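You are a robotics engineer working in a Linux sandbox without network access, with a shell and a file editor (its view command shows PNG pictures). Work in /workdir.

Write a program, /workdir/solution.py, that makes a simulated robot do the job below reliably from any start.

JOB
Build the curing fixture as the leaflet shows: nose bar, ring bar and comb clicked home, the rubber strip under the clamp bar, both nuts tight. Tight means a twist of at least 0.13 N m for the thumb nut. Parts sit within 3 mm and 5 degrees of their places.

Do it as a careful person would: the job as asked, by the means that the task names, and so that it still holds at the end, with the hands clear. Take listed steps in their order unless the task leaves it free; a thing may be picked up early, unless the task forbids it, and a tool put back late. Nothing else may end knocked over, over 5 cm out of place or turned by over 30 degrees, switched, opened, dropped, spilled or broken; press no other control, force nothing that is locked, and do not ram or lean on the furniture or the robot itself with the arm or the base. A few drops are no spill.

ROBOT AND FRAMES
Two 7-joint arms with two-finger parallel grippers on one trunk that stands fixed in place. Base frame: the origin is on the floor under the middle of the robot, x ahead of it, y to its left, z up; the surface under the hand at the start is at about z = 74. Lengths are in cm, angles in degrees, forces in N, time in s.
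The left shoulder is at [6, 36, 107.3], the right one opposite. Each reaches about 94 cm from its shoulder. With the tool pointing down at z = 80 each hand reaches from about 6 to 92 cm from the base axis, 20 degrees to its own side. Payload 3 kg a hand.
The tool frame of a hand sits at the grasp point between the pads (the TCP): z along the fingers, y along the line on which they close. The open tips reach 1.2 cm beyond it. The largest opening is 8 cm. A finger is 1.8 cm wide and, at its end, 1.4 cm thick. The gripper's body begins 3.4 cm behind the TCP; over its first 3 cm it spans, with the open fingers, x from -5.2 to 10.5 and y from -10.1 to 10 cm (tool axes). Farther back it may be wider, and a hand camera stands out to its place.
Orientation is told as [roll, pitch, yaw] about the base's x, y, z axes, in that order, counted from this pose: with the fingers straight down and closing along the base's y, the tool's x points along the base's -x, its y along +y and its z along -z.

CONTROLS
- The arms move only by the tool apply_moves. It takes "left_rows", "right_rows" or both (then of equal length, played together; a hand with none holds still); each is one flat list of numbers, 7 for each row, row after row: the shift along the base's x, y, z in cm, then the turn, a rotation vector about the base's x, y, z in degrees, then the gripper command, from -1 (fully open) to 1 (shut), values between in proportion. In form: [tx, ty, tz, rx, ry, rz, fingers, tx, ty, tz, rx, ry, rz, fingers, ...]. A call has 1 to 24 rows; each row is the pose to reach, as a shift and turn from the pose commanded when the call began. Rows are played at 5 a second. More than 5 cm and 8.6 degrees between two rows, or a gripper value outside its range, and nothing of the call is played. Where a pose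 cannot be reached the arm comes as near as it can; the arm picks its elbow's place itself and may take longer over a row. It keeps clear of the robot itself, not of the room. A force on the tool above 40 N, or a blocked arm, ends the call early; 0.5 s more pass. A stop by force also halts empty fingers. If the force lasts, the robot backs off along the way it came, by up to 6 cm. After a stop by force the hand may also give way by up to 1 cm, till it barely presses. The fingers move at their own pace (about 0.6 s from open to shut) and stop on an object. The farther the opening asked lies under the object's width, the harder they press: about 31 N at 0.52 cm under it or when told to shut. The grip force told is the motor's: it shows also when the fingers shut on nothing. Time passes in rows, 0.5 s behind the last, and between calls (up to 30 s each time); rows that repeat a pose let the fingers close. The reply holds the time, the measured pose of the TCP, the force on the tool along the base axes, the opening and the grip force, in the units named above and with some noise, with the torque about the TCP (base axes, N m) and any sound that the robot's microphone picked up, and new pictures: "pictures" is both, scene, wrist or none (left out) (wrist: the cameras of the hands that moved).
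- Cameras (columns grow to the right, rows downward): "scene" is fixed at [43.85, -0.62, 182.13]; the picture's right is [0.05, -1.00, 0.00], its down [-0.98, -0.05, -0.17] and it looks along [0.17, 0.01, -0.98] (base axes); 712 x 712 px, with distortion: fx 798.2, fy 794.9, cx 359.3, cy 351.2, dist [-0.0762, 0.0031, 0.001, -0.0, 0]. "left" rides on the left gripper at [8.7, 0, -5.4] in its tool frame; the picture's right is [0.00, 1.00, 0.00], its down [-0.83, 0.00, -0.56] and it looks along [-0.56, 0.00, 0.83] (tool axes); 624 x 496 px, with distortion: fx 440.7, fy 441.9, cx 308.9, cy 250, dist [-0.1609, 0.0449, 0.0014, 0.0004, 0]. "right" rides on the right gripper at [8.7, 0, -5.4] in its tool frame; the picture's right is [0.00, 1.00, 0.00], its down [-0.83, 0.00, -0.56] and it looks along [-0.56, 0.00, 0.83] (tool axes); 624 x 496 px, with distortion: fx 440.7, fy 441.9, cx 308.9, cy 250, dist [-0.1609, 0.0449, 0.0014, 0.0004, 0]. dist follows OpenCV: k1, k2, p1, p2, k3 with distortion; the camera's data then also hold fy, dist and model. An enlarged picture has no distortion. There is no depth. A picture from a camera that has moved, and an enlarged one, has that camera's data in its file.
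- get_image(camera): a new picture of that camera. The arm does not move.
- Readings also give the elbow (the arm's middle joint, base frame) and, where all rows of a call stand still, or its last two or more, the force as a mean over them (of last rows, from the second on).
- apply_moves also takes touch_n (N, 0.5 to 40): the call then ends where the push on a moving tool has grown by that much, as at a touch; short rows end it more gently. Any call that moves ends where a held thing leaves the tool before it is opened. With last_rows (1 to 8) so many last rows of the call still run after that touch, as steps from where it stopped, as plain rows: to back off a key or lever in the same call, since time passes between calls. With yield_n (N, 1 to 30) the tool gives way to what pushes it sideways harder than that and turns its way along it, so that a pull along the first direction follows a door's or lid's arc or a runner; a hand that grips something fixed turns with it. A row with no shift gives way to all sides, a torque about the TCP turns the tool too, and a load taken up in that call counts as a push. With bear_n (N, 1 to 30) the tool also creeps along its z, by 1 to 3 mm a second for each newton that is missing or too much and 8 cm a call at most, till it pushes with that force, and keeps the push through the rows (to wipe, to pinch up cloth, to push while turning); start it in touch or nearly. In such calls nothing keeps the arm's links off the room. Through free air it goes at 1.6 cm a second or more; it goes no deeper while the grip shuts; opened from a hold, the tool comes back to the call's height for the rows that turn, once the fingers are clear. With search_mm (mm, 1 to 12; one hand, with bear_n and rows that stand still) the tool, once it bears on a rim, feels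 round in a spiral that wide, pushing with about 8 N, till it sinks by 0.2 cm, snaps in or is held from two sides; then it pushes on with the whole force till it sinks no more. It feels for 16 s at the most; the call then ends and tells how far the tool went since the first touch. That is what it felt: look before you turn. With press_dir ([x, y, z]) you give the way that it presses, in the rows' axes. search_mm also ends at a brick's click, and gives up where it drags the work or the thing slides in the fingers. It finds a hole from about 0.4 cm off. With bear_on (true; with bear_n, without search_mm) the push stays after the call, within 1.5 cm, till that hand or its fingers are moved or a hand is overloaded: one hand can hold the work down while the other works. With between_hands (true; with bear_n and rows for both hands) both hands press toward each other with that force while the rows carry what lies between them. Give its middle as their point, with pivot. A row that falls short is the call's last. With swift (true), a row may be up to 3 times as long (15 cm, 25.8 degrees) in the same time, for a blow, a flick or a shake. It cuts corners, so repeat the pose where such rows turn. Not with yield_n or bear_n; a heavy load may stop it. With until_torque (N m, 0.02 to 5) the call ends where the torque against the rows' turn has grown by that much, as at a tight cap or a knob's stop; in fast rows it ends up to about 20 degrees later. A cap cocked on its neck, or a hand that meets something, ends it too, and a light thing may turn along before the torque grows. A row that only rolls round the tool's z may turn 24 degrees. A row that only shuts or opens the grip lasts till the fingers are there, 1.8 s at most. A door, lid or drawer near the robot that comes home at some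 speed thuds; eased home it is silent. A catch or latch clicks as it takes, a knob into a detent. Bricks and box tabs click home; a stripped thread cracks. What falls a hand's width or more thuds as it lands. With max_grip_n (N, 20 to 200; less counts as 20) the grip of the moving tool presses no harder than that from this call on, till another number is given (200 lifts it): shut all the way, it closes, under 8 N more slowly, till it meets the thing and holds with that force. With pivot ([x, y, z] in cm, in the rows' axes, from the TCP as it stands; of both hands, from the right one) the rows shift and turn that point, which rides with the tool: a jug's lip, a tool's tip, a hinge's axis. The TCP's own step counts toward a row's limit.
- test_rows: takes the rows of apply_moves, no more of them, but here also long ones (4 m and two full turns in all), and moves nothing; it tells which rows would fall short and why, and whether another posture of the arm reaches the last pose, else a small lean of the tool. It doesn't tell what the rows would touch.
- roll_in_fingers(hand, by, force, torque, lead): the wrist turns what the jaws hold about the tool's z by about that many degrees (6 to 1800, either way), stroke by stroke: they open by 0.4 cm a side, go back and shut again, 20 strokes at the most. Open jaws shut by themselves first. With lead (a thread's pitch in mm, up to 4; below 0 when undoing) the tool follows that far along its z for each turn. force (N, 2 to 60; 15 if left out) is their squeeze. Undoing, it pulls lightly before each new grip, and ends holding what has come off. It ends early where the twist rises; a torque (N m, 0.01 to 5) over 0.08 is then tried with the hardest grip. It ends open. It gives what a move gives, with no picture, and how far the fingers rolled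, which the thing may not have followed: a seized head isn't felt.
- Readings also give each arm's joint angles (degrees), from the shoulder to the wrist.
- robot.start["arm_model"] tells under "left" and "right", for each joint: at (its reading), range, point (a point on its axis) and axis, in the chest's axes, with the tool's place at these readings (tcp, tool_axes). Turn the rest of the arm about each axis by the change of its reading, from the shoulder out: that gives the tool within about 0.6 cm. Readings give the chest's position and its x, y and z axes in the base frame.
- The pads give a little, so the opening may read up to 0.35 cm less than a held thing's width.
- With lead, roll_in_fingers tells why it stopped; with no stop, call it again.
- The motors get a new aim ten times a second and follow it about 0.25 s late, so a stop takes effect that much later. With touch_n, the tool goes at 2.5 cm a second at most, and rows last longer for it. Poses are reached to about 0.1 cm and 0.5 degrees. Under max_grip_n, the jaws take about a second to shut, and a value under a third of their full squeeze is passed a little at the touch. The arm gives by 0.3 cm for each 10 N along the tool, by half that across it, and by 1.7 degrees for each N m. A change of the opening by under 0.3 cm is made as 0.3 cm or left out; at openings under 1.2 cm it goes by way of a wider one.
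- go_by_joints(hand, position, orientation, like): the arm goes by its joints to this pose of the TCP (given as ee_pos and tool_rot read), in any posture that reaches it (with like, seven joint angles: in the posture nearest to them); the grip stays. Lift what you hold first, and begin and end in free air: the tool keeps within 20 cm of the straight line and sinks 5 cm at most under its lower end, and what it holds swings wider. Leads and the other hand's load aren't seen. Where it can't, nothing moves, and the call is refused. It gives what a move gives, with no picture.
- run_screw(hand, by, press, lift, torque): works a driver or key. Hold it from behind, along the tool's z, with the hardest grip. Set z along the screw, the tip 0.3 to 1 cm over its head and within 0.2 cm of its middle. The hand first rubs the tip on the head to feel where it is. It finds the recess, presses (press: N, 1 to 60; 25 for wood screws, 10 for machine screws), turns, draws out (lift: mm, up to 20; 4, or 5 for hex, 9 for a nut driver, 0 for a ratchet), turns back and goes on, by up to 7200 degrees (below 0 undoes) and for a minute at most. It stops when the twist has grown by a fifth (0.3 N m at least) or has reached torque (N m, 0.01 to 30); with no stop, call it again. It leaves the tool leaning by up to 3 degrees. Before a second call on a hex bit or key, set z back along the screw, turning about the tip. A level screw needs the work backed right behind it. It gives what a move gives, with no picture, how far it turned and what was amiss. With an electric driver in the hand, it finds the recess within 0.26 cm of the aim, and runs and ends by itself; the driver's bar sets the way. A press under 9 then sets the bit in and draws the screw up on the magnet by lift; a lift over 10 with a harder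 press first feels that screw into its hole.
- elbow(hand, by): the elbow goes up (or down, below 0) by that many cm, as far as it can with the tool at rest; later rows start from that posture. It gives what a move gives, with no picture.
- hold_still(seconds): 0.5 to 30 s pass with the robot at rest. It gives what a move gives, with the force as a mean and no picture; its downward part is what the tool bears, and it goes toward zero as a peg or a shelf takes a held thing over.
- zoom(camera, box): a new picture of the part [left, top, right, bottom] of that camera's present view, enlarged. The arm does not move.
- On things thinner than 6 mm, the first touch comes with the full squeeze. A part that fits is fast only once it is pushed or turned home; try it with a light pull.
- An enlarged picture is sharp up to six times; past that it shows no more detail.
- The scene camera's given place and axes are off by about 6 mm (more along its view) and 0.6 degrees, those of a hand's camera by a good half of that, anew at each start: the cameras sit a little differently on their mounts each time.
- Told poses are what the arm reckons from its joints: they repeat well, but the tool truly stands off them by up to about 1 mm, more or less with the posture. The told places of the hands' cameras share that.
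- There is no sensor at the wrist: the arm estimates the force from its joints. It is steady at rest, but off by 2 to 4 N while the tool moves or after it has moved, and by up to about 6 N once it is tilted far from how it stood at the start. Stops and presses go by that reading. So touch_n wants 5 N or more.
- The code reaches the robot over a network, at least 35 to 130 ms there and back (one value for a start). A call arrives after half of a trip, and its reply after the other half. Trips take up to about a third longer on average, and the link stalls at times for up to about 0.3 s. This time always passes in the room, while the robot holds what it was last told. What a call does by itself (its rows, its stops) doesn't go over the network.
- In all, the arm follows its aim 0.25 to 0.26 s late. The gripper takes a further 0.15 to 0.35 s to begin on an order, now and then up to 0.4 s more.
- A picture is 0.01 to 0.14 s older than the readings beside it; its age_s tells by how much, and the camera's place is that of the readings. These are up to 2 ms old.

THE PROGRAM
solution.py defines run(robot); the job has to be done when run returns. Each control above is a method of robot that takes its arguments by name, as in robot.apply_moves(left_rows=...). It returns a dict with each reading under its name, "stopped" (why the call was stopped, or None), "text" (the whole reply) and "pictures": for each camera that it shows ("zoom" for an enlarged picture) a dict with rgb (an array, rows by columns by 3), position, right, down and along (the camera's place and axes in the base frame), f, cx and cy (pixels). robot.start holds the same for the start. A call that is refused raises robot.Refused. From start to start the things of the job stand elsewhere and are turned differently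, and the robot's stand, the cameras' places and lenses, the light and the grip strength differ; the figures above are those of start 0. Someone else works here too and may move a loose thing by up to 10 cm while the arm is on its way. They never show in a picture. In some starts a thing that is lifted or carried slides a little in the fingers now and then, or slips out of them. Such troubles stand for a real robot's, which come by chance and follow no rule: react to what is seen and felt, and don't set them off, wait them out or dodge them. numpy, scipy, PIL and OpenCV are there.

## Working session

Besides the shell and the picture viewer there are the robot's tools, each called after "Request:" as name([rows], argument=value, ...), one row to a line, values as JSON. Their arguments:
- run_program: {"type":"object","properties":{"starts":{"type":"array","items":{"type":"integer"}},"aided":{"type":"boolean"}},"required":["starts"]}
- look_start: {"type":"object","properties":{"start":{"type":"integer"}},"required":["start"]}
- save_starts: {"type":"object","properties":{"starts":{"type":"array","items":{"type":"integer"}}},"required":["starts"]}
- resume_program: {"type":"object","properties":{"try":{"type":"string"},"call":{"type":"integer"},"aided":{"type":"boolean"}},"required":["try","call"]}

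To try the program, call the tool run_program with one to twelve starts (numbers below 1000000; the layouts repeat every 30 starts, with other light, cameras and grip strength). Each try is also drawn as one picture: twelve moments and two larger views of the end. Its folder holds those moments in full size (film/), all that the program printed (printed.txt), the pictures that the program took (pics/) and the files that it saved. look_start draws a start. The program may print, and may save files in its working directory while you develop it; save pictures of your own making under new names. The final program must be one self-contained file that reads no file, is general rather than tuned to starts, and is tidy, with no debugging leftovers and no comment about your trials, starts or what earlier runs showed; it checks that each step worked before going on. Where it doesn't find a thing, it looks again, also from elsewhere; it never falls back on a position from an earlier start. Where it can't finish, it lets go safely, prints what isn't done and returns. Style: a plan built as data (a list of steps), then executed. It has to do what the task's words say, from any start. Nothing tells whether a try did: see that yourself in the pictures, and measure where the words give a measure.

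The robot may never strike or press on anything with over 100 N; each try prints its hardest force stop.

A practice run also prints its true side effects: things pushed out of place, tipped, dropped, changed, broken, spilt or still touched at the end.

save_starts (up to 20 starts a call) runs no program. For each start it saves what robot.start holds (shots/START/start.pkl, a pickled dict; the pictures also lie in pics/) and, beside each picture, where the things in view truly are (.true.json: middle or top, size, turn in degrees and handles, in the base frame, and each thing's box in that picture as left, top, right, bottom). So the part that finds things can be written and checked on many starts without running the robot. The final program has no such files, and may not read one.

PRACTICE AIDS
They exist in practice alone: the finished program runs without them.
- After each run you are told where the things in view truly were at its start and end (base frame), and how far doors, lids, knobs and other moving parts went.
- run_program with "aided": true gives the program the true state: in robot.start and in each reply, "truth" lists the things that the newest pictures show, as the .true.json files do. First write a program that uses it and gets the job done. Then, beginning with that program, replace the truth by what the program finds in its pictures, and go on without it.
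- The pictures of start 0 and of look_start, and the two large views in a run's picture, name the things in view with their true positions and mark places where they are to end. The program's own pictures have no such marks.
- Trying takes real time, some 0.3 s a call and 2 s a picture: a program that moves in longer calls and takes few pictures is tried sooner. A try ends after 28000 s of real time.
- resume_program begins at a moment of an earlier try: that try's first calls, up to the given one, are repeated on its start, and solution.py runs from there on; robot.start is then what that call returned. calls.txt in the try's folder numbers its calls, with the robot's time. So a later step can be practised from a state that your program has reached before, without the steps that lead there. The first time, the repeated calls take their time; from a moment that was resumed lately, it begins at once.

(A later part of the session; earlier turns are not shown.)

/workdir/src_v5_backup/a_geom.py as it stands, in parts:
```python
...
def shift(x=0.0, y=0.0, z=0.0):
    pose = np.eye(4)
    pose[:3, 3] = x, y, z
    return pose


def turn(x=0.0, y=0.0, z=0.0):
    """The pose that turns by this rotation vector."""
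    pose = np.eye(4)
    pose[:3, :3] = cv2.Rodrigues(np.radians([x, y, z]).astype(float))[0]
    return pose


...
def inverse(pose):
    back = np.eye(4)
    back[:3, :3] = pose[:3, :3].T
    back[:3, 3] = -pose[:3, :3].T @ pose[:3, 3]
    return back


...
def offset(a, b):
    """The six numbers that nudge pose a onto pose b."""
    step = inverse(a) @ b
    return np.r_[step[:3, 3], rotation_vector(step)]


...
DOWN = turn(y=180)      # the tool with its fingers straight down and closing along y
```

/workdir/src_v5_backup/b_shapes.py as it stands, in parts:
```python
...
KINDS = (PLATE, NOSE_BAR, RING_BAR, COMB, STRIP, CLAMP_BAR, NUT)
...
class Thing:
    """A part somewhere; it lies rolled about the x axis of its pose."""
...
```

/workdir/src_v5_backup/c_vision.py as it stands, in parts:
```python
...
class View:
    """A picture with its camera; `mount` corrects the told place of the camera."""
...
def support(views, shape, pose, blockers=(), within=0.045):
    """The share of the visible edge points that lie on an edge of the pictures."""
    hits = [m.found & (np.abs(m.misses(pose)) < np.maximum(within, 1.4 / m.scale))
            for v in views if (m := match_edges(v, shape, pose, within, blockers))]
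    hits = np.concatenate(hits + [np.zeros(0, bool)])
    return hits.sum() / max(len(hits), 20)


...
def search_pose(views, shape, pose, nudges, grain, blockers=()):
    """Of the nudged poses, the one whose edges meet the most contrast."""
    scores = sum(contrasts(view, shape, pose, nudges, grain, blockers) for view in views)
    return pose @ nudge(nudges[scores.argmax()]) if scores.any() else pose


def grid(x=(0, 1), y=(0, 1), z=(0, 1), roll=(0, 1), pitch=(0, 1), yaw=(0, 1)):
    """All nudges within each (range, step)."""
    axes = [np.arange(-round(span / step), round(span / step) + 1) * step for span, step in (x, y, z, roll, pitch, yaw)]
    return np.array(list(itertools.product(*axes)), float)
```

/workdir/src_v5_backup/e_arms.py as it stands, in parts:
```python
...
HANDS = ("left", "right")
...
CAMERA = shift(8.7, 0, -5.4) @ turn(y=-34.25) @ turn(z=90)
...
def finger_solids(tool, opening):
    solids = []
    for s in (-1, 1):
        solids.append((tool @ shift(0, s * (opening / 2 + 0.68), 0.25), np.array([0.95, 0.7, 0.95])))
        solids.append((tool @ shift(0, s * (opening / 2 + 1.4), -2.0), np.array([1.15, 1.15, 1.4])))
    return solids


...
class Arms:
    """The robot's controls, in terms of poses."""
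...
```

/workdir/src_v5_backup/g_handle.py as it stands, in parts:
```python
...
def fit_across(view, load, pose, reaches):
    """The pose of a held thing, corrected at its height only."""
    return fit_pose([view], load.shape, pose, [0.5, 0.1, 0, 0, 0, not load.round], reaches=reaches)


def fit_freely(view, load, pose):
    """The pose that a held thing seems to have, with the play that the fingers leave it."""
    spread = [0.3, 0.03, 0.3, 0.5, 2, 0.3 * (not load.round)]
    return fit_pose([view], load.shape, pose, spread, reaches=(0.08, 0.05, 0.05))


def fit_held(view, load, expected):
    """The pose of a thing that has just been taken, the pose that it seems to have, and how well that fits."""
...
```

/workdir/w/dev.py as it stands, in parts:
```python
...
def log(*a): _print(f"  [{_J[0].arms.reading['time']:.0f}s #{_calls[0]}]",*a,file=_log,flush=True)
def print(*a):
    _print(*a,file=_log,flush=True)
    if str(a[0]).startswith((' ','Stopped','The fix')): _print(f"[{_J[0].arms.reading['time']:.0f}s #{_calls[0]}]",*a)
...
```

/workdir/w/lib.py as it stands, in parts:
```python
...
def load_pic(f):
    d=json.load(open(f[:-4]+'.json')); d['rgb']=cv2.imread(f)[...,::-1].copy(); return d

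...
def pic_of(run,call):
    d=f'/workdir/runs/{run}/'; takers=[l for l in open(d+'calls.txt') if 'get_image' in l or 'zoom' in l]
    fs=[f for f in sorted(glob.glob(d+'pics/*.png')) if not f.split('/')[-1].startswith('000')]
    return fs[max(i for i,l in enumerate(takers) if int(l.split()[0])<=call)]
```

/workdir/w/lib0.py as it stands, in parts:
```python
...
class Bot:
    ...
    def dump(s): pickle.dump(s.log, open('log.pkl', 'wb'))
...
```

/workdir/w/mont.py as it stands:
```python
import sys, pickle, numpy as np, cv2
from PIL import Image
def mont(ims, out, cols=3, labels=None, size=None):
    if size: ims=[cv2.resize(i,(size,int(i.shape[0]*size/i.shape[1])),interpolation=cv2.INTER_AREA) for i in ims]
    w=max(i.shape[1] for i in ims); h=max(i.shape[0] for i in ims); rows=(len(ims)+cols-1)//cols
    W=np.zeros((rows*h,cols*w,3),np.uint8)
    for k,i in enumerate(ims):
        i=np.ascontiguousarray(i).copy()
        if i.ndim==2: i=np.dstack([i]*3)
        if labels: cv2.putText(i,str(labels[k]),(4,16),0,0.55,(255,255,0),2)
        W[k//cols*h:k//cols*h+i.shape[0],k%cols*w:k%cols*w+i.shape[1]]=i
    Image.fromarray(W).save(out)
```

```bash
cd /workdir && cp -r src src_v6_backup; sed -n '/stand the comb/,/lay the rubber/p' runs/054_start310/log.txt | cut -c1-220; echo; sed -n '/stand the plate/,/check the left/p' runs/054_start303/log.txt | cut -c1-220 | head -20; grep -h "seat comb" runs/054*/log.txt
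```

```text
stand the comb in its pocket
  [227s #149] approach comb  right [ 0.   0.   0.9  0.  -0.   0. ] open 3.2 -7 39.7
  [234s #152] sight comb 90 0.87 (49.51,-17.99,74.55 h60.0) moved [ 0.13 -0.21 -0.18] o017
  [241s #157] take right comb w 1.7 pose [-0.07 -0.03 -0.9  -0.    0.    0.2 ] seen-pose [-0.02 -0.    0.02 -0.06 -0.03  0.  ] True [0.88, 0.58, 0.59] roll 90 stripes 0.0
  [244s #160] load comb True [0.64, 0.82] corr [-0.07 -0.03 -0.29  0.01 -0.48 -0.21] o018
  [264s #173] take right comb w 1.02 pose [ 0.27 -0.13 -1.17 -0.    0.    0.23] seen-pose [-0.08 -0.    0.03 -0.01  1.04 -0.03] True [0.8, 0.86, 0.77] roll 0 stripes 1.0
  [280s #180] load comb True [0.86, 0.86] corr [ 0.03  0.15 -0.02  0.1  -0.11 -0.26] o019
  [280s #180] sight plate 0 0.98 (45.99,-0.05,76.70 h-0.6) moved [ 0.18  0.15 -0.02] o020
  [281s #182] load comb True [0.81, 0.78] corr [ 0.02 -0.05  0.02 -0.01  0.    0.06] o021
  [281s #182] sight plate 0 1.00 (45.96,-0.08,76.70 h-0.5) moved [-0.06 -0.02  0.18] o022
  [284s #185] lower right (45.67,-1.46,78.92 h179.3) mouth 0.42
  [286s #186] apply_moves right {'bear_n': 10} pos [45.78, -1.45, 79.19] F [-2.4, -3.5, 9.6] w 1.02   
  [288s #187] apply_moves right {'bear_n': 10} pos [45.79, -1.44, 79.19] F [-0.1, -4.5, 9.2] w 1.02   
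  [295s #188] apply_moves right {'bear_n': 10, 'search_mm': 3} pos [45.35, -1.88, 79.23] F [-0.4, -0.7, 0.2] w 1.02   stopped in row 3 (right hand): it sank and bears again, or is held from two sides; the com
  [297s #189] apply_moves right {'bear_n': 10} pos [45.35, -1.85, 79.21] F [-2.2, -3.2, 9.7] w 1.02   
  [298s #190] apply_moves right {'bear_n': 10} pos [45.36, -1.84, 79.21] F [-2.1, -2.8, 9.7] w 1.02   
  [300s #191] apply_moves right {'bear_n': 10} pos [45.36, -1.84, 79.21] F [-2.1, -3.0, 9.5] w 1.02   
  [302s #192] apply_moves right {'bear_n': 10} pos [45.36, -1.84, 79.21] F [-3.1, -4.2, 12.2] w 1.02   
  [302s #192] lowered to [ 0.3  -0.38 -0.29  0.05 -0.2   0.73]
  the comb does not go in
  [307s #194] apply_moves right {} pos [57.18, -34.69, 102.63] F [-0.2, -1.3, 0.6] w 0.0  thud stopped in row 15 (right hand): the held thing left the tool; the commanded pose is now th
  the comb slipped out of the right hand
  [307s #194] note comb 0 0.00 (57.49,-34.71,74.90 h0.0) False
  [308s #195] look_over 46 0
  [312s #198] note plate 0 0.88 (45.69,-0.40,76.70 h-1.5) True
  [312s #198] look_over 57 -35
  [318s #201] note comb 0 0.82 (56.36,-31.96,74.90 h179.5) True
  [318s #201] approach comb  right [  0.     0.     1.15   0.    -0.   180.  ] open 2.5 -50 43.0
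  [323s #203] sight comb 0 1.00 (56.48,-32.06,74.90 h179.3) moved [-0.12  0.09 -0.18] o023
  [329s #208] take right comb w 1.02 pose [ -0.02  -0.03  -1.15   0.     0.   179.91] seen-pose [-0.01 -0.   -0.   -0.1   0.17  0.  ] True [0.86, 0.65, 0.59] roll 0 stripes 1.0
  [335s #213] load comb True [0.9, 0.9] corr [ 0.03 -0.04 -0.   -0.03 -0.01 -0.1 ] o024
  [335s #213] sight plate 0 0.99 (45.53,-0.46,76.70 h-1.4) moved [-0.16 -0.07  0.13] o025
  [336s #215] load comb True [0.91, 0.91] corr [-0.02  0.03 -0.03 -0.01  0.01 -0.12] o026
  [336s #215] sight plate 0 0.98 (45.60,-0.47,76.70 h-1.4) moved [0.02 0.   0.11] o027
  [339s #218] lower right (45.60,-1.87,78.94 h178.8) mouth 0.42
  [341s #219] apply_moves right {'bear_n': 10} pos [45.61, -1.83, 78.91] F [-0.6, -4.2, 11.3] w 1.02   
  [341s #219] lowered to [-0.01  0.04  0.03  0.2   0.01 -0.  ]
  [343s #221] note comb 0 0.00 (45.57,-1.85,77.74 h178.5) False
  [346s #224] sight plate 0 0.94 (45.53,-0.47,76.70 h-1.3) moved [-0.09  0.02  0.21] o028
  [346s #224] seat comb foot 0.163 [0.9]
  [346s #224] step ended 
click the comb home
  [347s #226] sight plate 0 0.88 (45.58,-0.44,76.70 h-1.3) moved [0.04 0.02 0.05] o029
  [354s #232] apply_moves right {} pos [45.56, -1.85, 79.82] F [-6.7, -8.4, 25.3] w 0.0  snap 
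  [354s #232] bear_down right 33.0 25.3 [ 0.01 -0.02 -0.07] [45.3, 24.9, -4.0, 131.9, 4.1, 23.3, 39.1] 23
  [355s #233] step ended 
lay the rubber strip over the studs

stand the plate where both hands reach it
  [37s #25] site (46.40,9.00,76.70 h0.0) ['rubber strip']
  [37s #25] approach rubber strip  right [ 0.    0.    1.05 -0.   -0.    0.  ] open 3.02 -32 50.1
  [41s #27] sight rubber strip 0 1.00 (43.78,7.29,74.40 h62.0) moved [-0.26 -0.23 -0.29] o001
  [44s #29] apply_moves right {'touch_n': 9} pos [43.81, 7.31, 75.99] F [1.1, -1.0, 0.1] w 3.07   stopped in row 6 (right hand): the force on the tool changed by as much as was asked; the 
  the right hand met something on its way down
  [50s #31] look_over 65 -1
  [54s #34] note plate 0 0.95 (65.30,-0.99,76.70 h103.3) True
  [54s #34] look_over 44 7
  [63s #38] note rubber strip 0 0.74 (44.57,12.24,74.40 h60.9) True
  [63s #38] site (46.40,9.00,76.70 h0.0) ['rubber strip']
  [63s #38] approach rubber strip  right [ 0.    0.    1.05  0.   -0.    0.  ] open 3.02 -35 54.1
  [72s #41] sight rubber strip 0 0.88 (44.67,11.77,74.40 h60.7) moved [-0.36 -0.32 -0.22] o002
  [78s #46] take right rubber strip w 1.44 pose [-0.08  0.01 -1.08 -0.   -0.   -0.22] seen-pose [ 0.05 -0.01 -0.06  0.01 -0.19  0.01] True [0.56, 0.43, 0.55] roll 0 stripes 0.0
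  [79s #47] put_down right rubber strip (37.97,25.28,75.50 h-60.0)
  [92s #51] note rubber strip 0 0.00 (37.99,25.22,74.40 h119.6) True
  [93s #52] site (49.20,8.20,76.70 h0.0) []
  [93s #52] approach plate  left [  0.    -1.4    1.35   0.    -0.   180.  ] open 3.16 -1 62.7
  [102s #55] sight plate 0 0.88 (65.55,-0.64,76.70 h103.6) moved [ 0.28 -0.33  0.3 ] o003
  [109s #62] take left plate w 1.7 pose [   0.03   -1.34   -1.33    0.      0.   -179.84] seen-pose [ 0.08 -0.    0.07 -0.03 -1.31 -0.16] True [0.61, 0.43, 0.33] roll 0 stripes 0.0
  [331s #207] seat comb foot 0.17 [0.64]
  [299s #184] seat comb foot 0.136 [0.88]
  [324s #213] seat comb foot 0.15 [0.81]
  [336s #226] seat comb foot 0.179 [0.8]
  [320s #203] seat comb foot 0.163 [0.87]
  [294s #196] seat comb foot 0.152 [0.9]
  [277s #182] seat comb foot 0.206 [0.88]
  [364s #227] seat comb foot 0.192 [0.88]
  [346s #224] seat comb foot 0.163 [0.9]
```

```bash
cd /workdir/w && cat > st1.py <<'E'
import re,glob,numpy as np,collections
T=collections.defaultdict(list)
for lf in sorted(glob.glob('/workdir/runs/0[3-9]*/log.txt')):
    run=lf.split('/')[-2]
    if run[:3] in('037','042','043'): continue
    for l in open(lf):
        m=re.search(r'#(\d+)\] take (\w+) (\w+).* seen-pose \[.*\] (True|False) \[(.*?)\] roll (\S+)',l)
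        if m: T['take',m[3],m[6]].append((max(map(float,m[5].split(','))),run,m[1],m[2]))
        m=re.search(r'#(\d+)\] load (\w+).* (True|False) \[(.*?)\]',l)
        if m: T['load',m[2]].append((max(map(float,m[4].split(','))),run,m[1]))
        m=re.search(r'#(\d+)\] sight (\w+)\D*? (-?\d+) ([-\d.]+) ',l)
        if m: T['sight',m[2],m[3]].append((float(m[4]),run,m[1]))
for k in sorted(T):
    v=sorted(T[k]); print(k,len(v),'med',np.median([a[0] for a in v]),' '.join(f'{a[0]}:{a[1][:3]}_{a[1][9:]}#{a[2]}' for a in v[:5]))
E
python3 st1.py
```

```text
('load', 'clamp') 124 med 0.99 0.92:053_262#280 0.93:054_304#266 0.94:053_262#282 0.95:033_101#282 0.95:033_110#336
('load', 'comb') 192 med 0.87 0.56:036_153#189 0.59:036_153#193 0.63:053_268#168 0.65:053_268#166 0.65:053_286#176
('load', 'nose') 128 med 0.98 0.59:044_230#95 0.6:044_230#91 0.75:034_138#101 0.75:034_138#98 0.82:044_218#76
('load', 'ring') 129 med 0.97 0.87:044_210#241 0.87:044_210#243 0.9:033_110#164 0.9:054_302#143 0.9:054_302#147
('load', 'rubber') 124 med 0.96 0.78:053_262#253 0.81:054_305#255 0.82:053_262#256 0.83:033_73#238 0.84:054_305#251
('load', 'thumb') 244 med 0.95 0.85:054_307#281 0.86:054_300#415 0.87:053_268#277 0.88:044_210#511 0.88:044_213#349
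('sight', 'clamp', '0') 85 med 1.0 0.74:031_68#218 0.88:054_308#233 0.95:054_308#219 0.97:053_268#219 0.97:054_306#244
('sight', 'clamp', '90') 2 med 0.96 0.96:036_152#254 0.96:036_160#272
('sight', 'comb', '-90') 37 med 0.83 0.59:034_147#28 0.77:031_67#150 0.77:044_218#138 0.78:033_77#218 0.78:034_126#27
('sight', 'comb', '0') 6 med 0.915 0.82:033_110#251 0.88:033_110#266 0.91:053_267#219 0.92:050_257#241 0.95:036_162#170
('sight', 'comb', '180') 1 med 0.85 0.85:033_110#258
('sight', 'comb', '90') 49 med 0.81 0.7:036_160#27 0.76:033_101#185 0.76:044_230#181 0.77:044_221#153 0.78:044_230#157
('sight', 'nose', '0') 92 med 1.0 0.91:044_215#92 0.93:044_210#79 0.96:033_110#97 0.97:047_247#66 0.97:053_267#80
('sight', 'plate', '0') 2162 med 0.88 0.3:033_101#439 0.63:054_290#323 0.65:047_247#296 0.66:044_220#318 0.66:054_290#319
('sight', 'ring', '0') 95 med 1.0 0.92:034_138#128 0.94:044_210#228 0.95:044_213#121 0.95:054_304#130 0.96:053_287#99
('sight', 'ring', '90') 1 med 0.94 0.94:053_266#142
('sight', 'rubber', '0') 75 med 1.0 0.82:044_213#27 0.87:036_153#27 0.88:054_303#41 0.94:044_213#202 0.94:054_304#225
('sight', 'thumb', '0') 164 med 0.84 0.73:044_210#431 0.74:044_220#304 0.74:053_263#242 0.74:054_300#330 0.75:053_269#322
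('sight', 'thumb', '180') 5 med 0.85 0.81:053_263#333 0.82:054_300#347 0.85:054_300#362 0.93:053_263#300 0.94:053_263#316
('sight', 'thumb', '52') 1 med 0.83 0.83:050_257#335
('sight', 'thumb', '90') 8 med 0.8 0.75:044_210#411 0.75:053_261#321 0.79:044_213#323 0.8:044_218#341 0.8:054_300#380
('take', 'clamp', '0') 77 med 1.0 0.24:054_302#47 0.62:053_265#32 0.94:036_152#33 0.94:054_304#261 0.95:044_211#229
('take', 'clamp', '90') 2 med 1.0 1.0:036_152#261 1.0:036_160#277
('take', 'comb', '-90') 35 med 0.87 0.38:034_147#33 0.49:054_306#32 0.74:053_267#34 0.77:033_77#225 0.79:033_77#243
('take', 'comb', '0') 67 med 0.84 0.54:036_153#182 0.58:053_286#169 0.59:053_268#159 0.65:053_269#223 0.68:053_267#226
('take', 'comb', '90') 42 med 0.885 0.37:036_160#32 0.56:044_220#34 0.57:054_305#173 0.69:033_110#203 0.78:054_305#189
('take', 'nose', '0') 84 med 0.99 0.52:044_230#86 0.79:034_138#93 0.8:036_150#104 0.9:054_309#34 0.93:033_73#80
('take', 'nose', '180') 1 med 1.0 1.0:044_210#156
('take', 'nose', '90') 1 med 0.99 0.99:044_210#172
('take', 'plate', '0') 71 med 0.62 0.34:036_160#50 0.36:034_144#34 0.4:044_224#33 0.41:036_152#48 0.42:047_247#34
('take', 'ring', '0') 85 med 0.96 0.25:053_260#34 0.27:033_77#48 0.29:044_230#34 0.44:033_110#32 0.73:054_290#31
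('take', 'ring', '180') 1 med 0.99 0.99:053_266#166
('take', 'ring', '90') 2 med 0.98 0.97:053_266#147 0.99:053_266#186
('take', 'rubber', '0') 69 med 0.97 0.48:036_153#32 0.48:044_230#259 0.54:036_165#34 0.56:054_303#46 0.82:054_305#246
('take', 'thumb', '0') 162 med 0.97 0.71:053_287#31 0.78:053_262#300 0.92:044_214#282 0.92:044_224#267 0.92:047_247#311
```

```bash
cd /workdir/runs && grep -n "mount\|take\|load " 044_start230/log.txt | cut -c1-200 | head -24; grep -n "#189\]\|#182\]" 036_start153/log.txt | cut -c1-200;  grep -n "#168\]\|#159\]" 053_start268/log.txt | cut -c1-200; grep -n "#173\]" 054_start305/log.txt | cut -c1-200
```

```text
23:  [52s #34] take right ring bar w 1.1 pose [-0.01  0.01 -1.52  0.    0.   -0.27] seen-pose [-0.01 -0.    0.02 -0.01 -0.11  0.01] False [0.27, 0.29, 0.29] roll 0 stripes 1.0
31:  [80s #51] take right plate w 1.68 pose [  0.06  -1.4   -1.35  -0.     0.   179.86] seen-pose [-0.02  0.    0.03 -0.13  1.08 -0.04] True [0.54, 0.47, 0.4] roll 0 stripes 0.0
37:  [112s #66] mount left [ 0.32 -0.23  0.46 -0.28  0.08 -0.16] (50.05,-0.56,76.70 h-180.0)
40:  [140s #77] mount right [-0.65  0.12 -0.24  0.33  0.39  0.12] (50.12,-0.66,76.70 h179.8)
45:  [154s #86] take right nose bar w 1.9 pose [ 0.03 -0.05 -1.01  0.   -0.    0.01] seen-pose [ 0.04 -0.   -0.02  0.07 -0.52 -0.  ] True [0.51, 0.52, 0.3] roll 0 stripes 1.0
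46:  [160s #91] load nose bar True [0.5, 0.6] corr [-0.01 -0.03 -0.67  0.12  0.62  0.01] o004
48:  [163s #95] load nose bar True [0.54, 0.59] corr [0.11 0.03 0.07 0.12 0.12 0.01] o006
65:  [195s #124] take right ring bar w 1.1 pose [ 0.08 -0.2  -1.3   0.   -0.    0.06] seen-pose [-0.   -0.02 -0.02 -0.03  0.33 -0.21] True [0.98, 0.79, 0.28] roll 0 stripes 1.0
66:  [201s #129] load ring bar True [0.99, 0.99] corr [ 0.09 -0.04 -0.01  0.06  0.09 -0.26] o011
68:  [204s #133] load ring bar True [0.99, 0.99] corr [-0.   -0.    0.   -0.03 -0.1  -0.03] o013
95:  [292s #187] take right comb w 1.72 pose [ 1.5  -0.11 -0.9  -0.    0.    0.69] seen-pose [-0.01 -0.    0.01  0.07  0.01  0.02] True [0.85, 0.55, 0.52] roll 90 stripes 0.0
101:  [314s #203] take right comb w 1.72 pose [ 0.06 -0.16 -0.9  -0.    0.    0.19] seen-pose [ 0.01 -0.   -0.02 -0.04  0.12 -0.09] True [0.8, 0.52, 0.39] roll 90 stripes 0.0
102:  [318s #206] load comb True [0.84, 0.84] corr [ 0.01 -0.02 -0.   -0.01  0.04 -0.19] o021
103:  [339s #220] take right comb w 1.04 pose [-0.11 -0.19 -1.1  -0.   -0.    0.36] seen-pose [ 0.05 -0.   -0.04  0.06  0.38 -0.07] True [0.82, 0.74, 0.88] roll 0 stripes 1.0
104:  [355s #227] load comb True [0.9, 0.92] corr [ 0.11 -0.03 -0.    0.11 -0.05 -0.31] o022
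106:  [358s #231] load comb True [0.9, 0.89] corr [ 0.01 -0.01  0.02 -0.02  0.01  0.03] o024
125:  [413s #259] take right rubber strip w 1.43 pose [-0.04 -0.09 -1.05 -0.    0.   -0.77] seen-pose [ 0.04 -0.   -0.03 -0.01 -0.58 -0.02] False [0.48, 0.33, 0.48] roll 0 stripes 0.0
132:  [436s #275] take right rubber strip w 1.43 pose [-0.04 -0.19 -1.02 -0.   -0.    0.39] seen-pose [ 0.11 -0.01 -0.11  0.02 -1.08 -0.08] True [0.85, 0.68, 0.41] roll 0 stripes 0.0
133:  [442s #280] load rubber strip True [0.88, 0.88] corr [ 0.09  0.03 -0.01  0.1   0.03 -0.11] o030
135:  [445s #284] load rubber strip True [0.89, 0.88] corr [-0.   -0.04 -0.   -0.03  0.02  0.18] o032
147:  [475s #304] take left clamp bar w 1.51 pose [  -0.07   -0.06   -1.03   -0.     -0.   -179.91] seen-pose [ 0.   -0.    0.03 -0.01  0.26  0.02] True [1.0, 1.0, 0.65] roll 0 stripes 0.0
148:  [483s #309] load clamp bar True [1.0, 1.0] corr [ 0.06 -0.06  0.03 -0.1   0.25  0.07] o036
150:  [486s #313] load clamp bar True [1.0, 1.0] corr [-0.01 -0.03  0.01  0.07  0.02 -0.  ] o038
162:  [510s #331] take left thumb nut w 1.7 pose [-0.08 -0.07 -0.96  0.    0.    0.  ] seen-pose [-0.1   0.    0.06  0.01  0.02  0.  ] True [0.93, 0.93, 0.93] roll 0 stripes 0.0
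87:  [267s #182] take left comb w 1.03 pose [ -0.05  -0.06  -1.17   0.    -0.   179.82] seen-pose [ 0.    0.    0.03 -0.02  0.48 -0.02] True [0.54] roll 0 stripes 1.0
88:  [283s #189] load comb True [0.56, 0.51] corr [ 0.04  0.04  0.04 -0.01 -0.05 -0.15] o019
89:  [283s #189] sight plate 0 0.96 (46.19,8.75,76.70 h179.7) moved [-0.03 -0.02  0.07] o020
79:  [248s #159] take right comb w 1.01 pose [-0.09  0.03 -1.17 -0.    0.   -0.03] seen-pose [-0.05 -0.    0.03 -0.02  0.43 -0.01] True [0.59, 0.57, 0.43] roll 0 stripes 1.0
82:  [265s #168] load comb True [0.63, 0.61] corr [ 0.24  0.01 -0.15 -0.03 -1.27 -0.21] o020
83:  [265s #168] sight plate 0 0.97 (48.85,0.05,76.70 h179.8) moved [-0.02  0.01 -0.02] o021
88:  [262s #173] take right comb w 1.74 pose [ 1.51  0.05 -0.9   0.   -0.   -0.05] seen-pose [-0.03 -0.    0.01  0.    0.27  0.02] True [0.57, 0.54, 0.54] roll 90 stripes 0.0
```

```bash
cd /workdir/w && python3 - <<'E'
import cv2,numpy as np
fs=['044_start230/o004_load.jpg','044_start230/o011_load.jpg','036_start153/o019_load.jpg','053_start268/o020_load.jpg']
ims=[cv2.resize(cv2.imread('../runs/'+f)[60:,190:430],None,fx=2,fy=2,interpolation=cv2.INTER_CUBIC) for f in fs]
cv2.imwrite('a.png',np.hstack(ims))
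E
sed -n 44,56p ../runs/044_start230/log.txt | cut -c1-200
```

```text
  [146s #79] sight nose bar 0 1.00 (79.04,-18.77,74.45 h46.4) moved [0.25 0.39 0.11] o003
  [154s #86] take right nose bar w 1.9 pose [ 0.03 -0.05 -1.01  0.   -0.    0.01] seen-pose [ 0.04 -0.   -0.02  0.07 -0.52 -0.  ] True [0.51, 0.52, 0.3] roll 0 stripes 1.0
  [160s #91] load nose bar True [0.5, 0.6] corr [-0.01 -0.03 -0.67  0.12  0.62  0.01] o004
  [160s #91] sight plate 0 0.96 (50.08,-0.73,76.70 h180.0) moved [0.03 0.07 0.23] o005
  [163s #95] load nose bar True [0.54, 0.59] corr [0.11 0.03 0.07 0.12 0.12 0.01] o006
  [163s #95] sight plate 0 0.97 (50.11,-0.71,76.70 h179.9) moved [-0.09 -0.06 -0.07] o007
  [166s #98] lower right (49.88,-5.50,79.02 h179.9) mouth 0.53
  [168s #99] apply_moves right {'bear_n': 10} pos [49.92, -5.39, 78.32] F [-2.1, -2.2, 9.5] w 1.9   
  [168s #99] lowered to [-0.03  0.11  0.7  -0.01  0.21 -0.3 ]
  [170s #101] note nose bar 0 0.00 (50.02,-5.45,76.72 h0.2) False
  [172s #104] sight plate 0 0.90 (50.09,-0.72,76.70 h180.0) moved [-0.05 -0.02  0.04] o008
  [172s #104] seat nose bar foot 0.227 [0.92]
  [172s #104] step ended 
```

View /workdir/w/a.png

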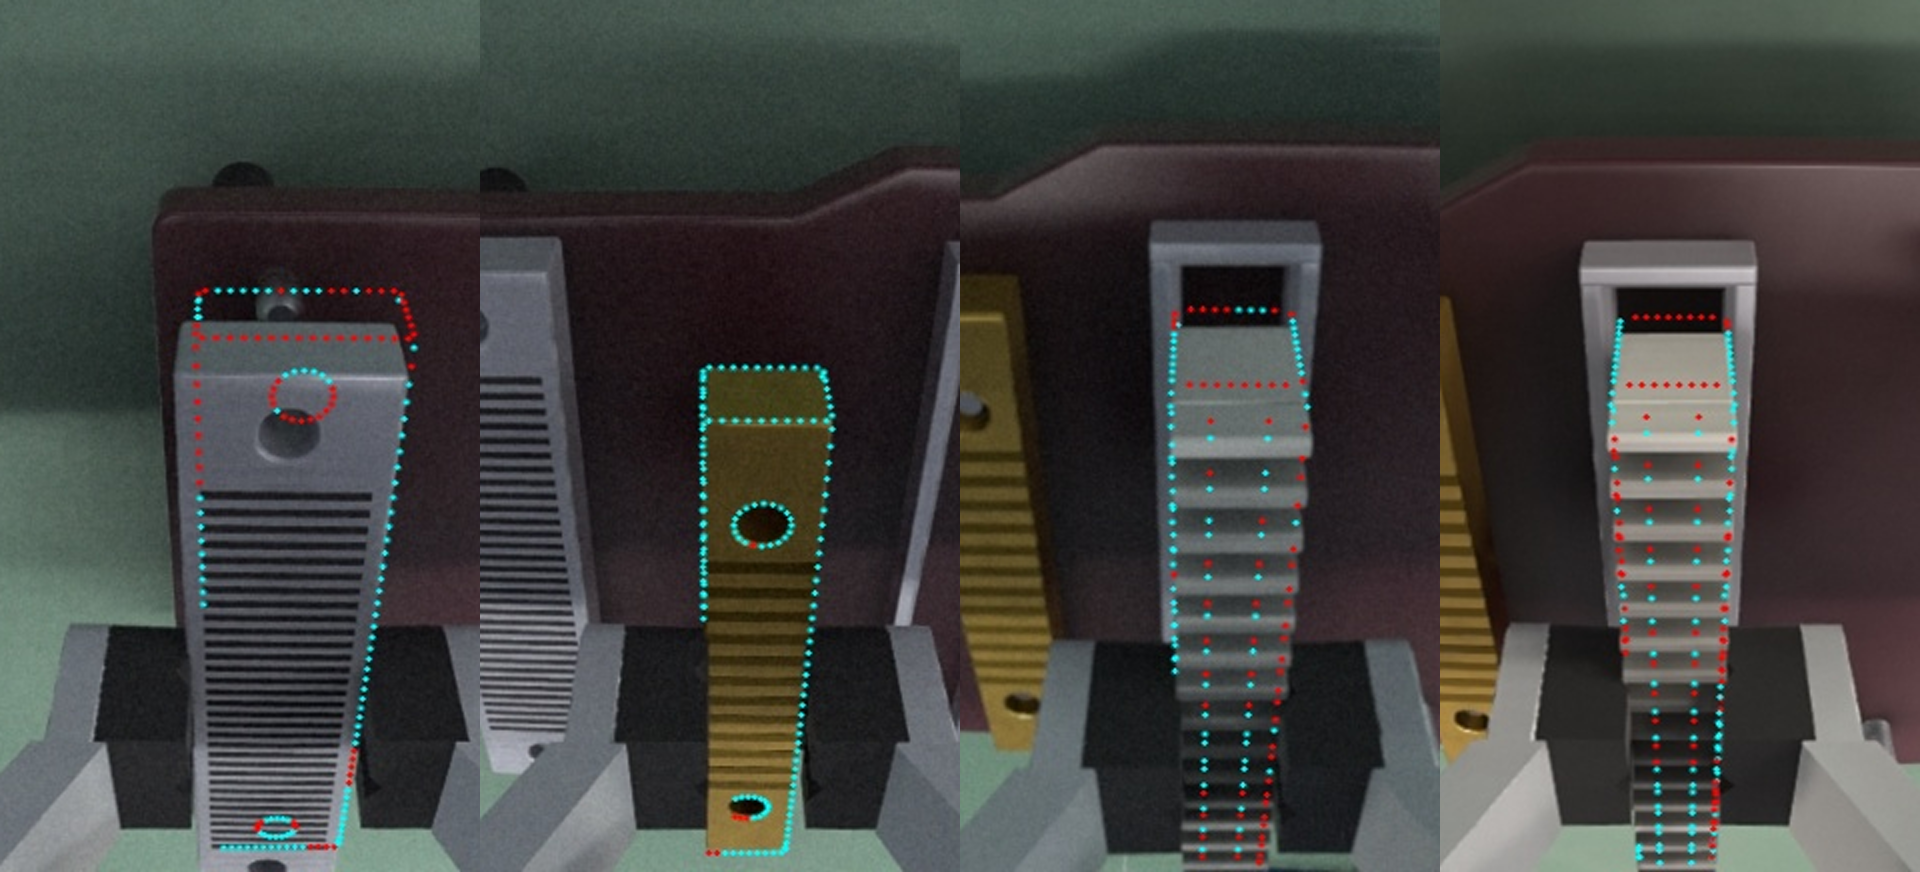

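```bash
cd /workdir/w && cat > held1.py <<'E'
from lib import *
import re
K={k.name.split()[0]:k for k in KINDS}
out=[]
for lf in sorted(glob.glob('/workdir/runs/0[3-9]*/log.txt')):
    run=lf.split('/')[-2]; d=os.path.dirname(lf)
    if run[:3] in('037','042','050') or not glob.glob(d+'/pics/*.png'): continue
    L=open(lf).read().split('\n')
    if 'find the plate' not in L[0]: continue
    cal=False; cur=None; prev=''
    for i,l in enumerate(L):
        if l.startswith('lay the nose'): cal=True
        m=re.search(r'#(\d+)\] take (\w+) (\w+).* w (\S+) pose \[(.*?)\] seen-pose \[.*\] (True|False) \[(.*?)\] roll (\S+)',l)
        if m and cal:
            call=int(m[1]); sts=[f for f in sorted(glob.glob(d+'/state*.pkl')) if int(f[-8:-4])<=call]
            st=pickle.load(open(sts[-1],'rb'))
            cur=dict(run=run,call=call,hand=m[2],kind=m[3],w=float(m[4]),pose=np.array(m[5].split(),float),sup=max(map(float,m[7].split(','))),roll=int(m[8]),f=pic_of(run,call),mount=st['mount'][m[2]],loads=[],handover='] load ' in L[i-1],lowered=None)
            out.append(cur)
        m=re.search(r'#(\d+)\] load ',l)
        if m and cur: cur['loads'].append(pic_of(run,int(m[1])))
        m=re.search(r'lowered to \[(.*?)\]',l)
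        if m and cur: cur['lowered']=np.array(m[1].split(),float)
pickle.dump(out,open('held.pkl','wb')); print(len(out),sum(o['handover'] for o in out))
E
OMP_NUM_THREADS=1 python3 held1.py
cat > held2.py <<'E'
from lib import *
K={k.name.split()[0]:k for k in KINDS}
def setup(o,f=None):
    p=load_pic(f or o['f']); v=View(p,o['mount']); tool=v.told@inverse(CAMERA); v.fingers=finger_solids(tool,o['w'])
    x,y,z=o['pose'][:3]; x=min((0,1.5,-1.5,2.8,-2.8),key=lambda a:abs(a-x))
    e=inverse(DOWN)@shift(x,0,z)@turn(z=180*(abs(o['pose'][5])>90))
    return v,tool,Thing(K[o['kind']],e,o['roll']),tool@e
def searched(view,load,expected,zs):
    st=search_pose([view],load.shape,expected,grid(x=(.6,.04),y=(.28,.04),z=zs),.04)
    pose=fit_across(view,load,st,(.08,.05)); seen=fit_freely(view,load,pose)
    return pose,seen,support([view],load.shape,seen)
if __name__=='__main__':
  R={}
  for o in pickle.load(open('held.pkl','rb')):
    if abs(o['pose'][3])+abs(o['pose'][4])>3: continue
    if o['kind']=='thumb' and o['sup']>.9: continue
    v,tool,load,e=setup(o)
    p,s,a=fit_held(v,load,e); q,t,b=searched(v,load,e,(0,1)); q2,t2,c=searched(v,load,e,(.36,.04))
    R.setdefault((o['kind'],o['roll'],o['handover']),[]).append((a,b,c,o,offset(e,p)[:3],offset(e,q)[:3],offset(e,t2)[:3]))
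  for k,r in R.items():
    A=np.array([x[:3] for x in r]); print(k,len(r),'mean',A.mean(0),'min',A.min(0),'max-of-all min',A.max(1).min())
    for x in r:
        if max(x[1:3])>x[0]+.08 or x[2]<x[0]-.1: print('    ',np.array(x[:3]),x[3]['run'],x[3]['call'],*x[4:],x[3]['lowered'] is not None and x[3]['lowered'][:3])
E
time OMP_NUM_THREADS=1 python3 held2.py
```

```text
642 77
('nose', 0, False) 80 mean [0.98 0.98 0.99] min [0.63 0.66 0.92] max-of-all min 0.9515151515151515
     [0.74 0.73 0.99] 036_start150 104 [-0.03  0.02 -0.  ] [-0.03  0.02  0.  ] [-0.15 -0.02  0.18] False
     [0.63 0.66 0.98] 044_start224 73 [0.04 0.04 0.  ] [ 0.04 -0.17  0.  ] [-0.26 -0.05  0.46] [ 0.07 -0.01  0.04]
('ring', 0, False) 77 mean [0.96 0.96 0.96] min [0.51 0.81 0.81] max-of-all min 0.8548387096774194
     [0.86 0.81 1.  ] 031_start71 130 [-0.09  0.01  0.  ] [-0.01 -0.01  0.  ] [0.17 0.01 0.23] [-0.03 -0.07  0.01]
     [0.88 0.87 0.97] 036_start152 139 [-0.01 -0.01  0.  ] [-0.01 -0.01  0.  ] [-0.02 -0.01 -0.02] [0.04 0.08 0.03]
     [0.51 0.86 0.91] 036_start154 103 [0.23 0.09 0.  ] [-0.71  0.09  0.  ] [-0.68  0.1   0.05] False
     [0.87 0.87 0.96] 044_start215 135 [ 0.18 -0.02  0.  ] [ 0.18 -0.02  0.  ] [ 0.21 -0.02 -0.07] [ 0.01 -0.01  0.  ]
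('comb', 90, False) 41 mean [0.85 0.86 0.89] min [0.55 0.6  0.77] max-of-all min 0.7785714285714286
     [0.81 0.81 0.91] 031_start65 198 [ 0.04 -0.    0.  ] [ 0.04 -0.    0.  ] [-0.06 -0.03  0.1 ] False
     [0.67 0.67 0.86] 031_start68 146 [-0.06  0.03  0.  ] [-0.06  0.03  0.  ] [-0.18 -0.    0.18] False
     [0.64 0.64 0.84] 044_start220 154 [-0.03  0.04  0.  ] [-0.03  0.04  0.  ] [-0.1   0.02  0.13] False
     [0.55 0.6  0.8 ] 044_start224 146 [-0.18  0.03  0.  ] [-0.18  0.03  0.  ] [-0.4  -0.02  0.38] False
     [0.87 0.93 0.95] 044_start230 187 [ 0.06 -0.15  0.  ] [ 0.06 -0.16  0.  ] [-0.05 -0.18  0.08] False
     [0.75 0.79 0.98] 054_start304 176 [-0.26  0.06  0.  ] [-0.26  0.06  0.  ] [-0.36  0.03  0.18] False
     [0.55 0.78 0.77] 054_start305 173 [0.05 0.03 0.  ] [-0.49  0.03  0.  ] [-0.57  0.03  0.06] False
('comb', 0, True) 67 mean [0.79 0.8  0.83] min [0.53 0.48 0.69] max-of-all min 0.722972972972973
     [0.9  0.86 0.79] 031_start71 190 [ 0.05 -0.05  0.  ] [ 0.05 -0.04  0.  ] [ 0.11 -0.04 -0.03] [ 0.21 -0.35 -0.06]
     [0.78 0.76 0.9 ] 034_start144 181 [0.21 0.03 0.  ] [0.19 0.   0.  ] [-0.01  0.02  0.19] [-0.08  0.02  0.06]
     [0.78 0.88 0.81] 036_start165 199 [ 0.05 -0.02  0.  ] [ 0.05 -0.03  0.  ] [ 0.22 -0.03  0.14] [-0.02 -0.    0.02]
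     [0.81 0.81 0.69] 043_start176 330 [-0.14  0.01  0.  ] [-0.14  0.02  0.  ] [-0.  -0.  -0.2] [ 0.21  0.33 -0.3 ]
     [0.77 0.77 0.91] 044_start210 292 [ 0.07 -0.01  0.  ] [ 0.07 -0.01  0.  ] [ 0.1  -0.   -0.08] [ 0.21 -0.11 -0.18]
     [0.71 0.67 0.85] 044_start220 169 [-0.01 -0.05  0.  ] [-0.01  0.02  0.  ] [-0.24 -0.02  0.16] [ 0.38  0.05 -0.09]
     [0.65 0.64 0.86] 044_start224 163 [-0.01 -0.02  0.  ] [-0.   -0.02  0.  ] [-0.26 -0.04  0.24] [ 0.27  0.1  -0.21]
     [0.67 0.82 0.86] 053_start263 155 [-0.32 -0.04 -0.  ] [-0.36 -0.05  0.  ] [-0.13 -0.04  0.17] [-0.   -0.01 -0.01]
     [0.58 0.63 0.86] 053_start268 159 [0.17 0.06 0.  ] [0.17 0.06 0.  ] [-0.14  0.02  0.33] [0.01 0.05 0.26]
     [0.59 0.66 0.86] 053_start269 223 [0.15 0.06 0.  ] [0.47 0.07 0.  ] [0.08 0.02 0.35] [-0.03  0.01  0.15]
     [0.53 0.48 0.76] 053_start286 169 [-0.33 -0.01  0.  ] [-0.33 -0.08  0.  ] [0.33 0.01 0.39] [-0.1  -0.02  0.28]
     [0.64 0.59 0.83] 054_start303 215 [-0.16  0.03  0.  ] [-0.16 -0.    0.  ] [0.06 0.02 0.19] [-0.05 -0.04  0.23]
     [0.79 0.79 0.88] 054_start304 193 [-0.    0.05  0.  ] [-0.    0.05  0.  ] [-0.15  0.04  0.1 ] [-0.03  0.01 -0.03]
     [0.72 0.86 0.88] 054_start305 206 [0.08 0.   0.  ] [0.08 0.03 0.  ] [0.03 0.02 0.07] [-0.02  0.05  0.06]
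     [0.79 0.83 0.88] 054_start306 186 [-0.09  0.02  0.  ] [-0.09  0.    0.  ] [-0.16  0.01  0.09] [-0.    0.04 -0.1 ]
     [0.81 0.8  0.9 ] 054_start310 173 [ 0.23 -0.03  0.  ] [-0.06 -0.03  0.  ] [-0.07 -0.03 -0.12] [ 0.3  -0.38 -0.29]
('rubber', 0, False) 68 mean [0.96 0.96 0.96] min [0.81 0.82 0.84] max-of-all min 0.835820895522388
     [0.84 0.84 0.94] 031_start71 273 [0.05 0.01 0.  ] [0.05 0.01 0.  ] [0.05 0.02 0.09] [-0.06 -0.04 -0.05]
     [0.81 0.88 0.89] 054_start305 246 [0.04 0.02 0.  ] [0.04 0.   0.  ] [ 0.12  0.   -0.02] [ 0.04  0.01 -0.02]
('clamp', 0, False) 69 mean [0.99 0.99 0.99] min [0.89 0.91 0.92] max-of-all min 0.9155844155844156
     [0.89 0.94 1.  ] 053_start263 221 [-0.4   0.01  0.  ] [-0.4   0.01  0.  ] [-0.32 -0.01  0.17] [-0.06 -0.01 -0.02]
('comb', -90, False) 33 mean [0.85 0.86 0.89] min [0.65 0.7  0.8 ] max-of-all min 0.8041958041958042
     [0.87 0.87 0.99] 033_start85 140 [ 0.03 -0.07  0.  ] [ 0.03 -0.07 -0.  ] [ 0.1  -0.06  0.13] False
     [0.87 0.87 0.97] 034_start147 179 [-0.02 -0.01  0.  ] [-0.02 -0.01  0.  ] [0.11 0.02 0.11] False
     [0.8 0.8 0.9] 036_start165 180 [-0.06 -0.09  0.  ] [-0.06 -0.09 -0.  ] [ 0.11 -0.06  0.16] False
     [0.65 0.7  0.94] 053_start263 136 [-0.3  -0.07 -0.  ] [-0.3  -0.07  0.  ] [-0.19 -0.05  0.21] False
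     [0.81 0.81 0.91] 053_start286 151 [-0.07 -0.05  0.  ] [-0.07 -0.05  0.  ] [ 0.08 -0.02  0.16] False
     [0.8  0.8  0.98] 053_start287 155 [-0.1  -0.05  0.  ] [-0.1  -0.05  0.  ] [-0.06 -0.04  0.09] False
('comb', 0, False) 6 mean [0.8  0.81 0.92] min [0.7  0.68 0.88] max-of-all min 0.8827586206896552
     [0.8  0.8  0.91] 036_start162 175 [ 0.03 -0.03  0.  ] [ 0.03 -0.03  0.  ] [-0.12 -0.03  0.1 ] [ 0.04 -0.    0.09]
     [0.7  0.71 0.92] 043_start176 369 [-0.03  0.    0.  ] [-0.03  0.    0.  ] [0.14 0.01 0.16] [ 0.   -0.04  0.04]
     [0.71 0.68 0.88] 053_start267 226 [0.1  0.01 0.  ] [ 0.13 -0.02  0.  ] [-0.11 -0.02  0.16] [-0.01  0.04 -0.1 ]
     [0.81 0.82 0.93] 054_start310 208 [0.14 0.04 0.  ] [0.14 0.01 0.  ] [0.32 0.03 0.13] [-0.01  0.04  0.03]
('clamp', 90, False) 2 mean [1. 1. 1.] min [1. 1. 1.] max-of-all min 1.0
('clamp', 0, True) 2 mean [0.98 0.95 0.99] min [0.97 0.93 0.97] max-of-all min 0.9707602339181286
('ring', 180, False) 1 mean [0.99 0.99 0.99] min [0.99 0.99 0.99] max-of-all min 0.9924242424242424
('ring', 90, True) 2 mean [1. 1. 1.] min [0.99 0.99 1.  ] max-of-all min 1.0
('ring', 0, True) 2 mean [0.97 0.97 0.97] min [0.97 0.97 0.97] max-of-all min 0.9694656488549618
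('thumb', 0, False) 4 mean [0.73 0.75 0.76] min [0.3  0.38 0.34] max-of-all min 0.3793103448275862
     [0.3  0.38 0.34] 043_start17 573 [ 0.3  -0.01  0.  ] [ 0.3  -0.03  0.  ] [ 0.64 -0.03 -0.21] False
('rubber', 90, False) 1 mean [0.92 0.92 0.93] min [0.92 0.92 0.93] max-of-all min 0.9347826086956522
('rubber', 0, True) 1 mean [1. 1. 1.] min [1. 1. 1.] max-of-all min 1.0
('nose', 180, False) 1 mean [0.99 0.99 0.99] min [0.99 0.99 0.99] max-of-all min 0.9910714285714286
('nose', 90, True) 1 mean [0.99 0.99 0.99] min [0.99 0.99 0.99] max-of-all min 0.9897959183673469
('nose', 0, True) 1 mean [1. 1. 1.] min [1. 1. 1.] max-of-all min 1.0
('ring', 90, False) 1 mean [0.97 0.97 0.97] min [0.97 0.97 0.97] max-of-all min 0.967741935483871
('ring', 180, True) 1 mean [0.96 0.96 0.99] min [0.96 0.96 0.99] max-of-all min 0.9926470588235294
real	5m25.147s
user	5m21.231s
sys	0m15.840s
```

```bash
cd /workdir/runs/054_start310 && cat pics/000_left.json; echo; ls pics | head -8; ls film | head -30; head -3 calls.txt; ls ../../shots | wc -l; cd ../../w; python3 - <<'E'
from lib import *
for n in (0,1,2,3,4,5):
    s=pickle.load(open(f'/workdir/shots/{n}/start.pkl','rb'))
    class R: start=s
    a=Arms(R)
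    for h in HANDS: print(n,h,offset(CAMERA,inverse(a.pose(h))@View(s['pictures'][h],np.eye(4)).told))
E
```

```text
{"position": [48.43, 15.62, 112.91], "right": [-0.0001, 1.0, 0.0004], "down": [0.8277, -0.0002, 0.5612], "along": [0.5611, 0.0003, -0.8277], "f": 440.7, "cx": 308.9, "cy": 250.0, "fy": 441.9, "dist": [-0.1609, 0.0449, 0.0014, 0.0004, 0], "model": "radial", "age_s": 0.103}
000_left.json
000_left.png
000_right.json
000_right.png
000_scene.json
000_scene.png
003_left.json
003_left.png
00_0s.png
01_42s.png
02_77s.png
03_109s.png
04_156s.png
05_223s.png
06_312s.png
07_436s.png
08_745s.png
09_899s.png
10_1056s.png
11_1198s.png
1 1.9 s apply_moves
2 3.8 s apply_moves
3 3.8 s get_image
30
0 left [-0.06  0.05  0.02 -0.    0.06 -0.04]
0 right [0.04 0.05 0.11 0.04 0.03 0.04]
1 left [ 0.02 -0.    0.17 -0.04  0.    0.02]
1 right [-0.07 -0.03  0.01 -0.08 -0.01  0.  ]
2 left [ 0.05  0.05  0.09  0.04 -0.01 -0.02]
2 right [-0.02 -0.02  0.03 -0.01 -0.03 -0.07]
3 left [ 0.06 -0.    0.02 -0.02 -0.02  0.1 ]
3 right [-0.08  0.01  0.02  0.06 -0.    0.04]
4 left [ 0.   -0.02  0.02  0.03 -0.06 -0.01]
4 right [-0.08  0.05  0.06  0.05 -0.1  -0.04]
5 left [-0.05 -0.04  0.02 -0.04  0.    0.06]
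5 right [-0.02  0.07  0.09  0.01 -0.03  0.06]
```

Request:
save_starts(starts=[290,300,301,302,303,304,305,306,307,308,309,310,260,261,262,263,264,265,266,267])

```text
shots/290: start.pkl, pics/000_scene.true.json, pics/000_right.true.json, pics/000_left.true.json
shots/300: start.pkl, pics/000_scene.true.json, pics/000_right.true.json, pics/000_left.true.json
shots/301: start.pkl, pics/000_scene.true.json, pics/000_right.true.json, pics/000_left.true.json
shots/302: start.pkl, pics/000_scene.true.json, pics/000_right.true.json, pics/000_left.true.json
shots/303: start.pkl, pics/000_scene.true.json, pics/000_right.true.json, pics/000_left.true.json
shots/304: start.pkl, pics/000_scene.true.json, pics/000_right.true.json, pics/000_left.true.json
shots/305: start.pkl, pics/000_scene.true.json, pics/000_right.true.json, pics/000_left.true.json
shots/306: start.pkl, pics/000_scene.true.json, pics/000_right.true.json, pics/000_left.true.json
shots/307: start.pkl, pics/000_scene.true.json, pics/000_right.true.json, pics/000_left.true.json
shots/308: start.pkl, pics/000_scene.true.json, pics/000_right.true.json, pics/000_left.true.json
shots/309: start.pkl, pics/000_scene.true.json, pics/000_right.true.json, pics/000_left.true.json
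shots/310: start.pkl, pics/000_scene.true.json, pics/000_right.true.json, pics/000_left.true.json
shots/260: start.pkl, pics/000_scene.true.json, pics/000_right.true.json, pics/000_left.true.json
shots/261: start.pkl, pics/000_scene.true.json, pics/000_right.true.json, pics/000_left.true.json
shots/262: start.pkl, pics/000_scene.true.json, pics/000_right.true.json, pics/000_left.true.json
shots/263: start.pkl, pics/000_scene.true.json, pics/000_right.true.json, pics/000_left.true.json
shots/264: start.pkl, pics/000_scene.true.json, pics/000_right.true.json, pics/000_left.true.json
shots/265: start.pkl, pics/000_scene.true.json, pics/000_right.true.json, pics/000_left.true.json
shots/266: start.pkl, pics/000_scene.true.json, pics/000_right.true.json, pics/000_left.true.json
shots/267: start.pkl, pics/000_scene.true.json, pics/000_right.true.json, pics/000_left.true.json
```

Request:
save_starts(starts=[268,269,286,287,210,211,213,214,215,218,220,221,224,230,144,153,165,162,176,71])

```text
shots/268: start.pkl, pics/000_scene.true.json, pics/000_right.true.json, pics/000_left.true.json
shots/269: start.pkl, pics/000_scene.true.json, pics/000_right.true.json, pics/000_left.true.json
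shots/286: start.pkl, pics/000_scene.true.json, pics/000_right.true.json, pics/000_left.true.json
shots/287: start.pkl, pics/000_scene.true.json, pics/000_right.true.json, pics/000_left.true.json
shots/210: start.pkl, pics/000_scene.true.json, pics/000_right.true.json, pics/000_left.true.json
shots/211: start.pkl, pics/000_scene.true.json, pics/000_right.true.json, pics/000_left.true.json
shots/213: start.pkl, pics/000_scene.true.json, pics/000_right.true.json, pics/000_left.true.json
shots/214: start.pkl, pics/000_scene.true.json, pics/000_right.true.json, pics/000_left.true.json
shots/215: start.pkl, pics/000_scene.true.json, pics/000_right.true.json, pics/000_left.true.json
shots/218: start.pkl, pics/000_scene.true.json, pics/000_right.true.json, pics/000_left.true.json
shots/220: start.pkl, pics/000_scene.true.json, pics/000_right.true.json, pics/000_left.true.json
shots/221: start.pkl, pics/000_scene.true.json, pics/000_right.true.json, pics/000_left.true.json
shots/224: start.pkl, pics/000_scene.true.json, pics/000_right.true.json, pics/000_left.true.json
shots/230: start.pkl, pics/000_scene.true.json, pics/000_right.true.json, pics/000_left.true.json
shots/144: start.pkl, pics/000_scene.true.json, pics/000_right.true.json, pics/000_left.true.json
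shots/153: start.pkl, pics/000_scene.true.json, pics/000_right.true.json, pics/000_left.true.json
shots/165: start.pkl, pics/000_scene.true.json, pics/000_right.true.json, pics/000_left.true.json
shots/162: start.pkl, pics/000_scene.true.json, pics/000_right.true.json, pics/000_left.true.json
shots/176: start.pkl, pics/000_scene.true.json, pics/000_right.true.json, pics/000_left.true.json
shots/71: start.pkl, pics/000_scene.true.json, pics/000_right.true.json, pics/000_left.true.json
```

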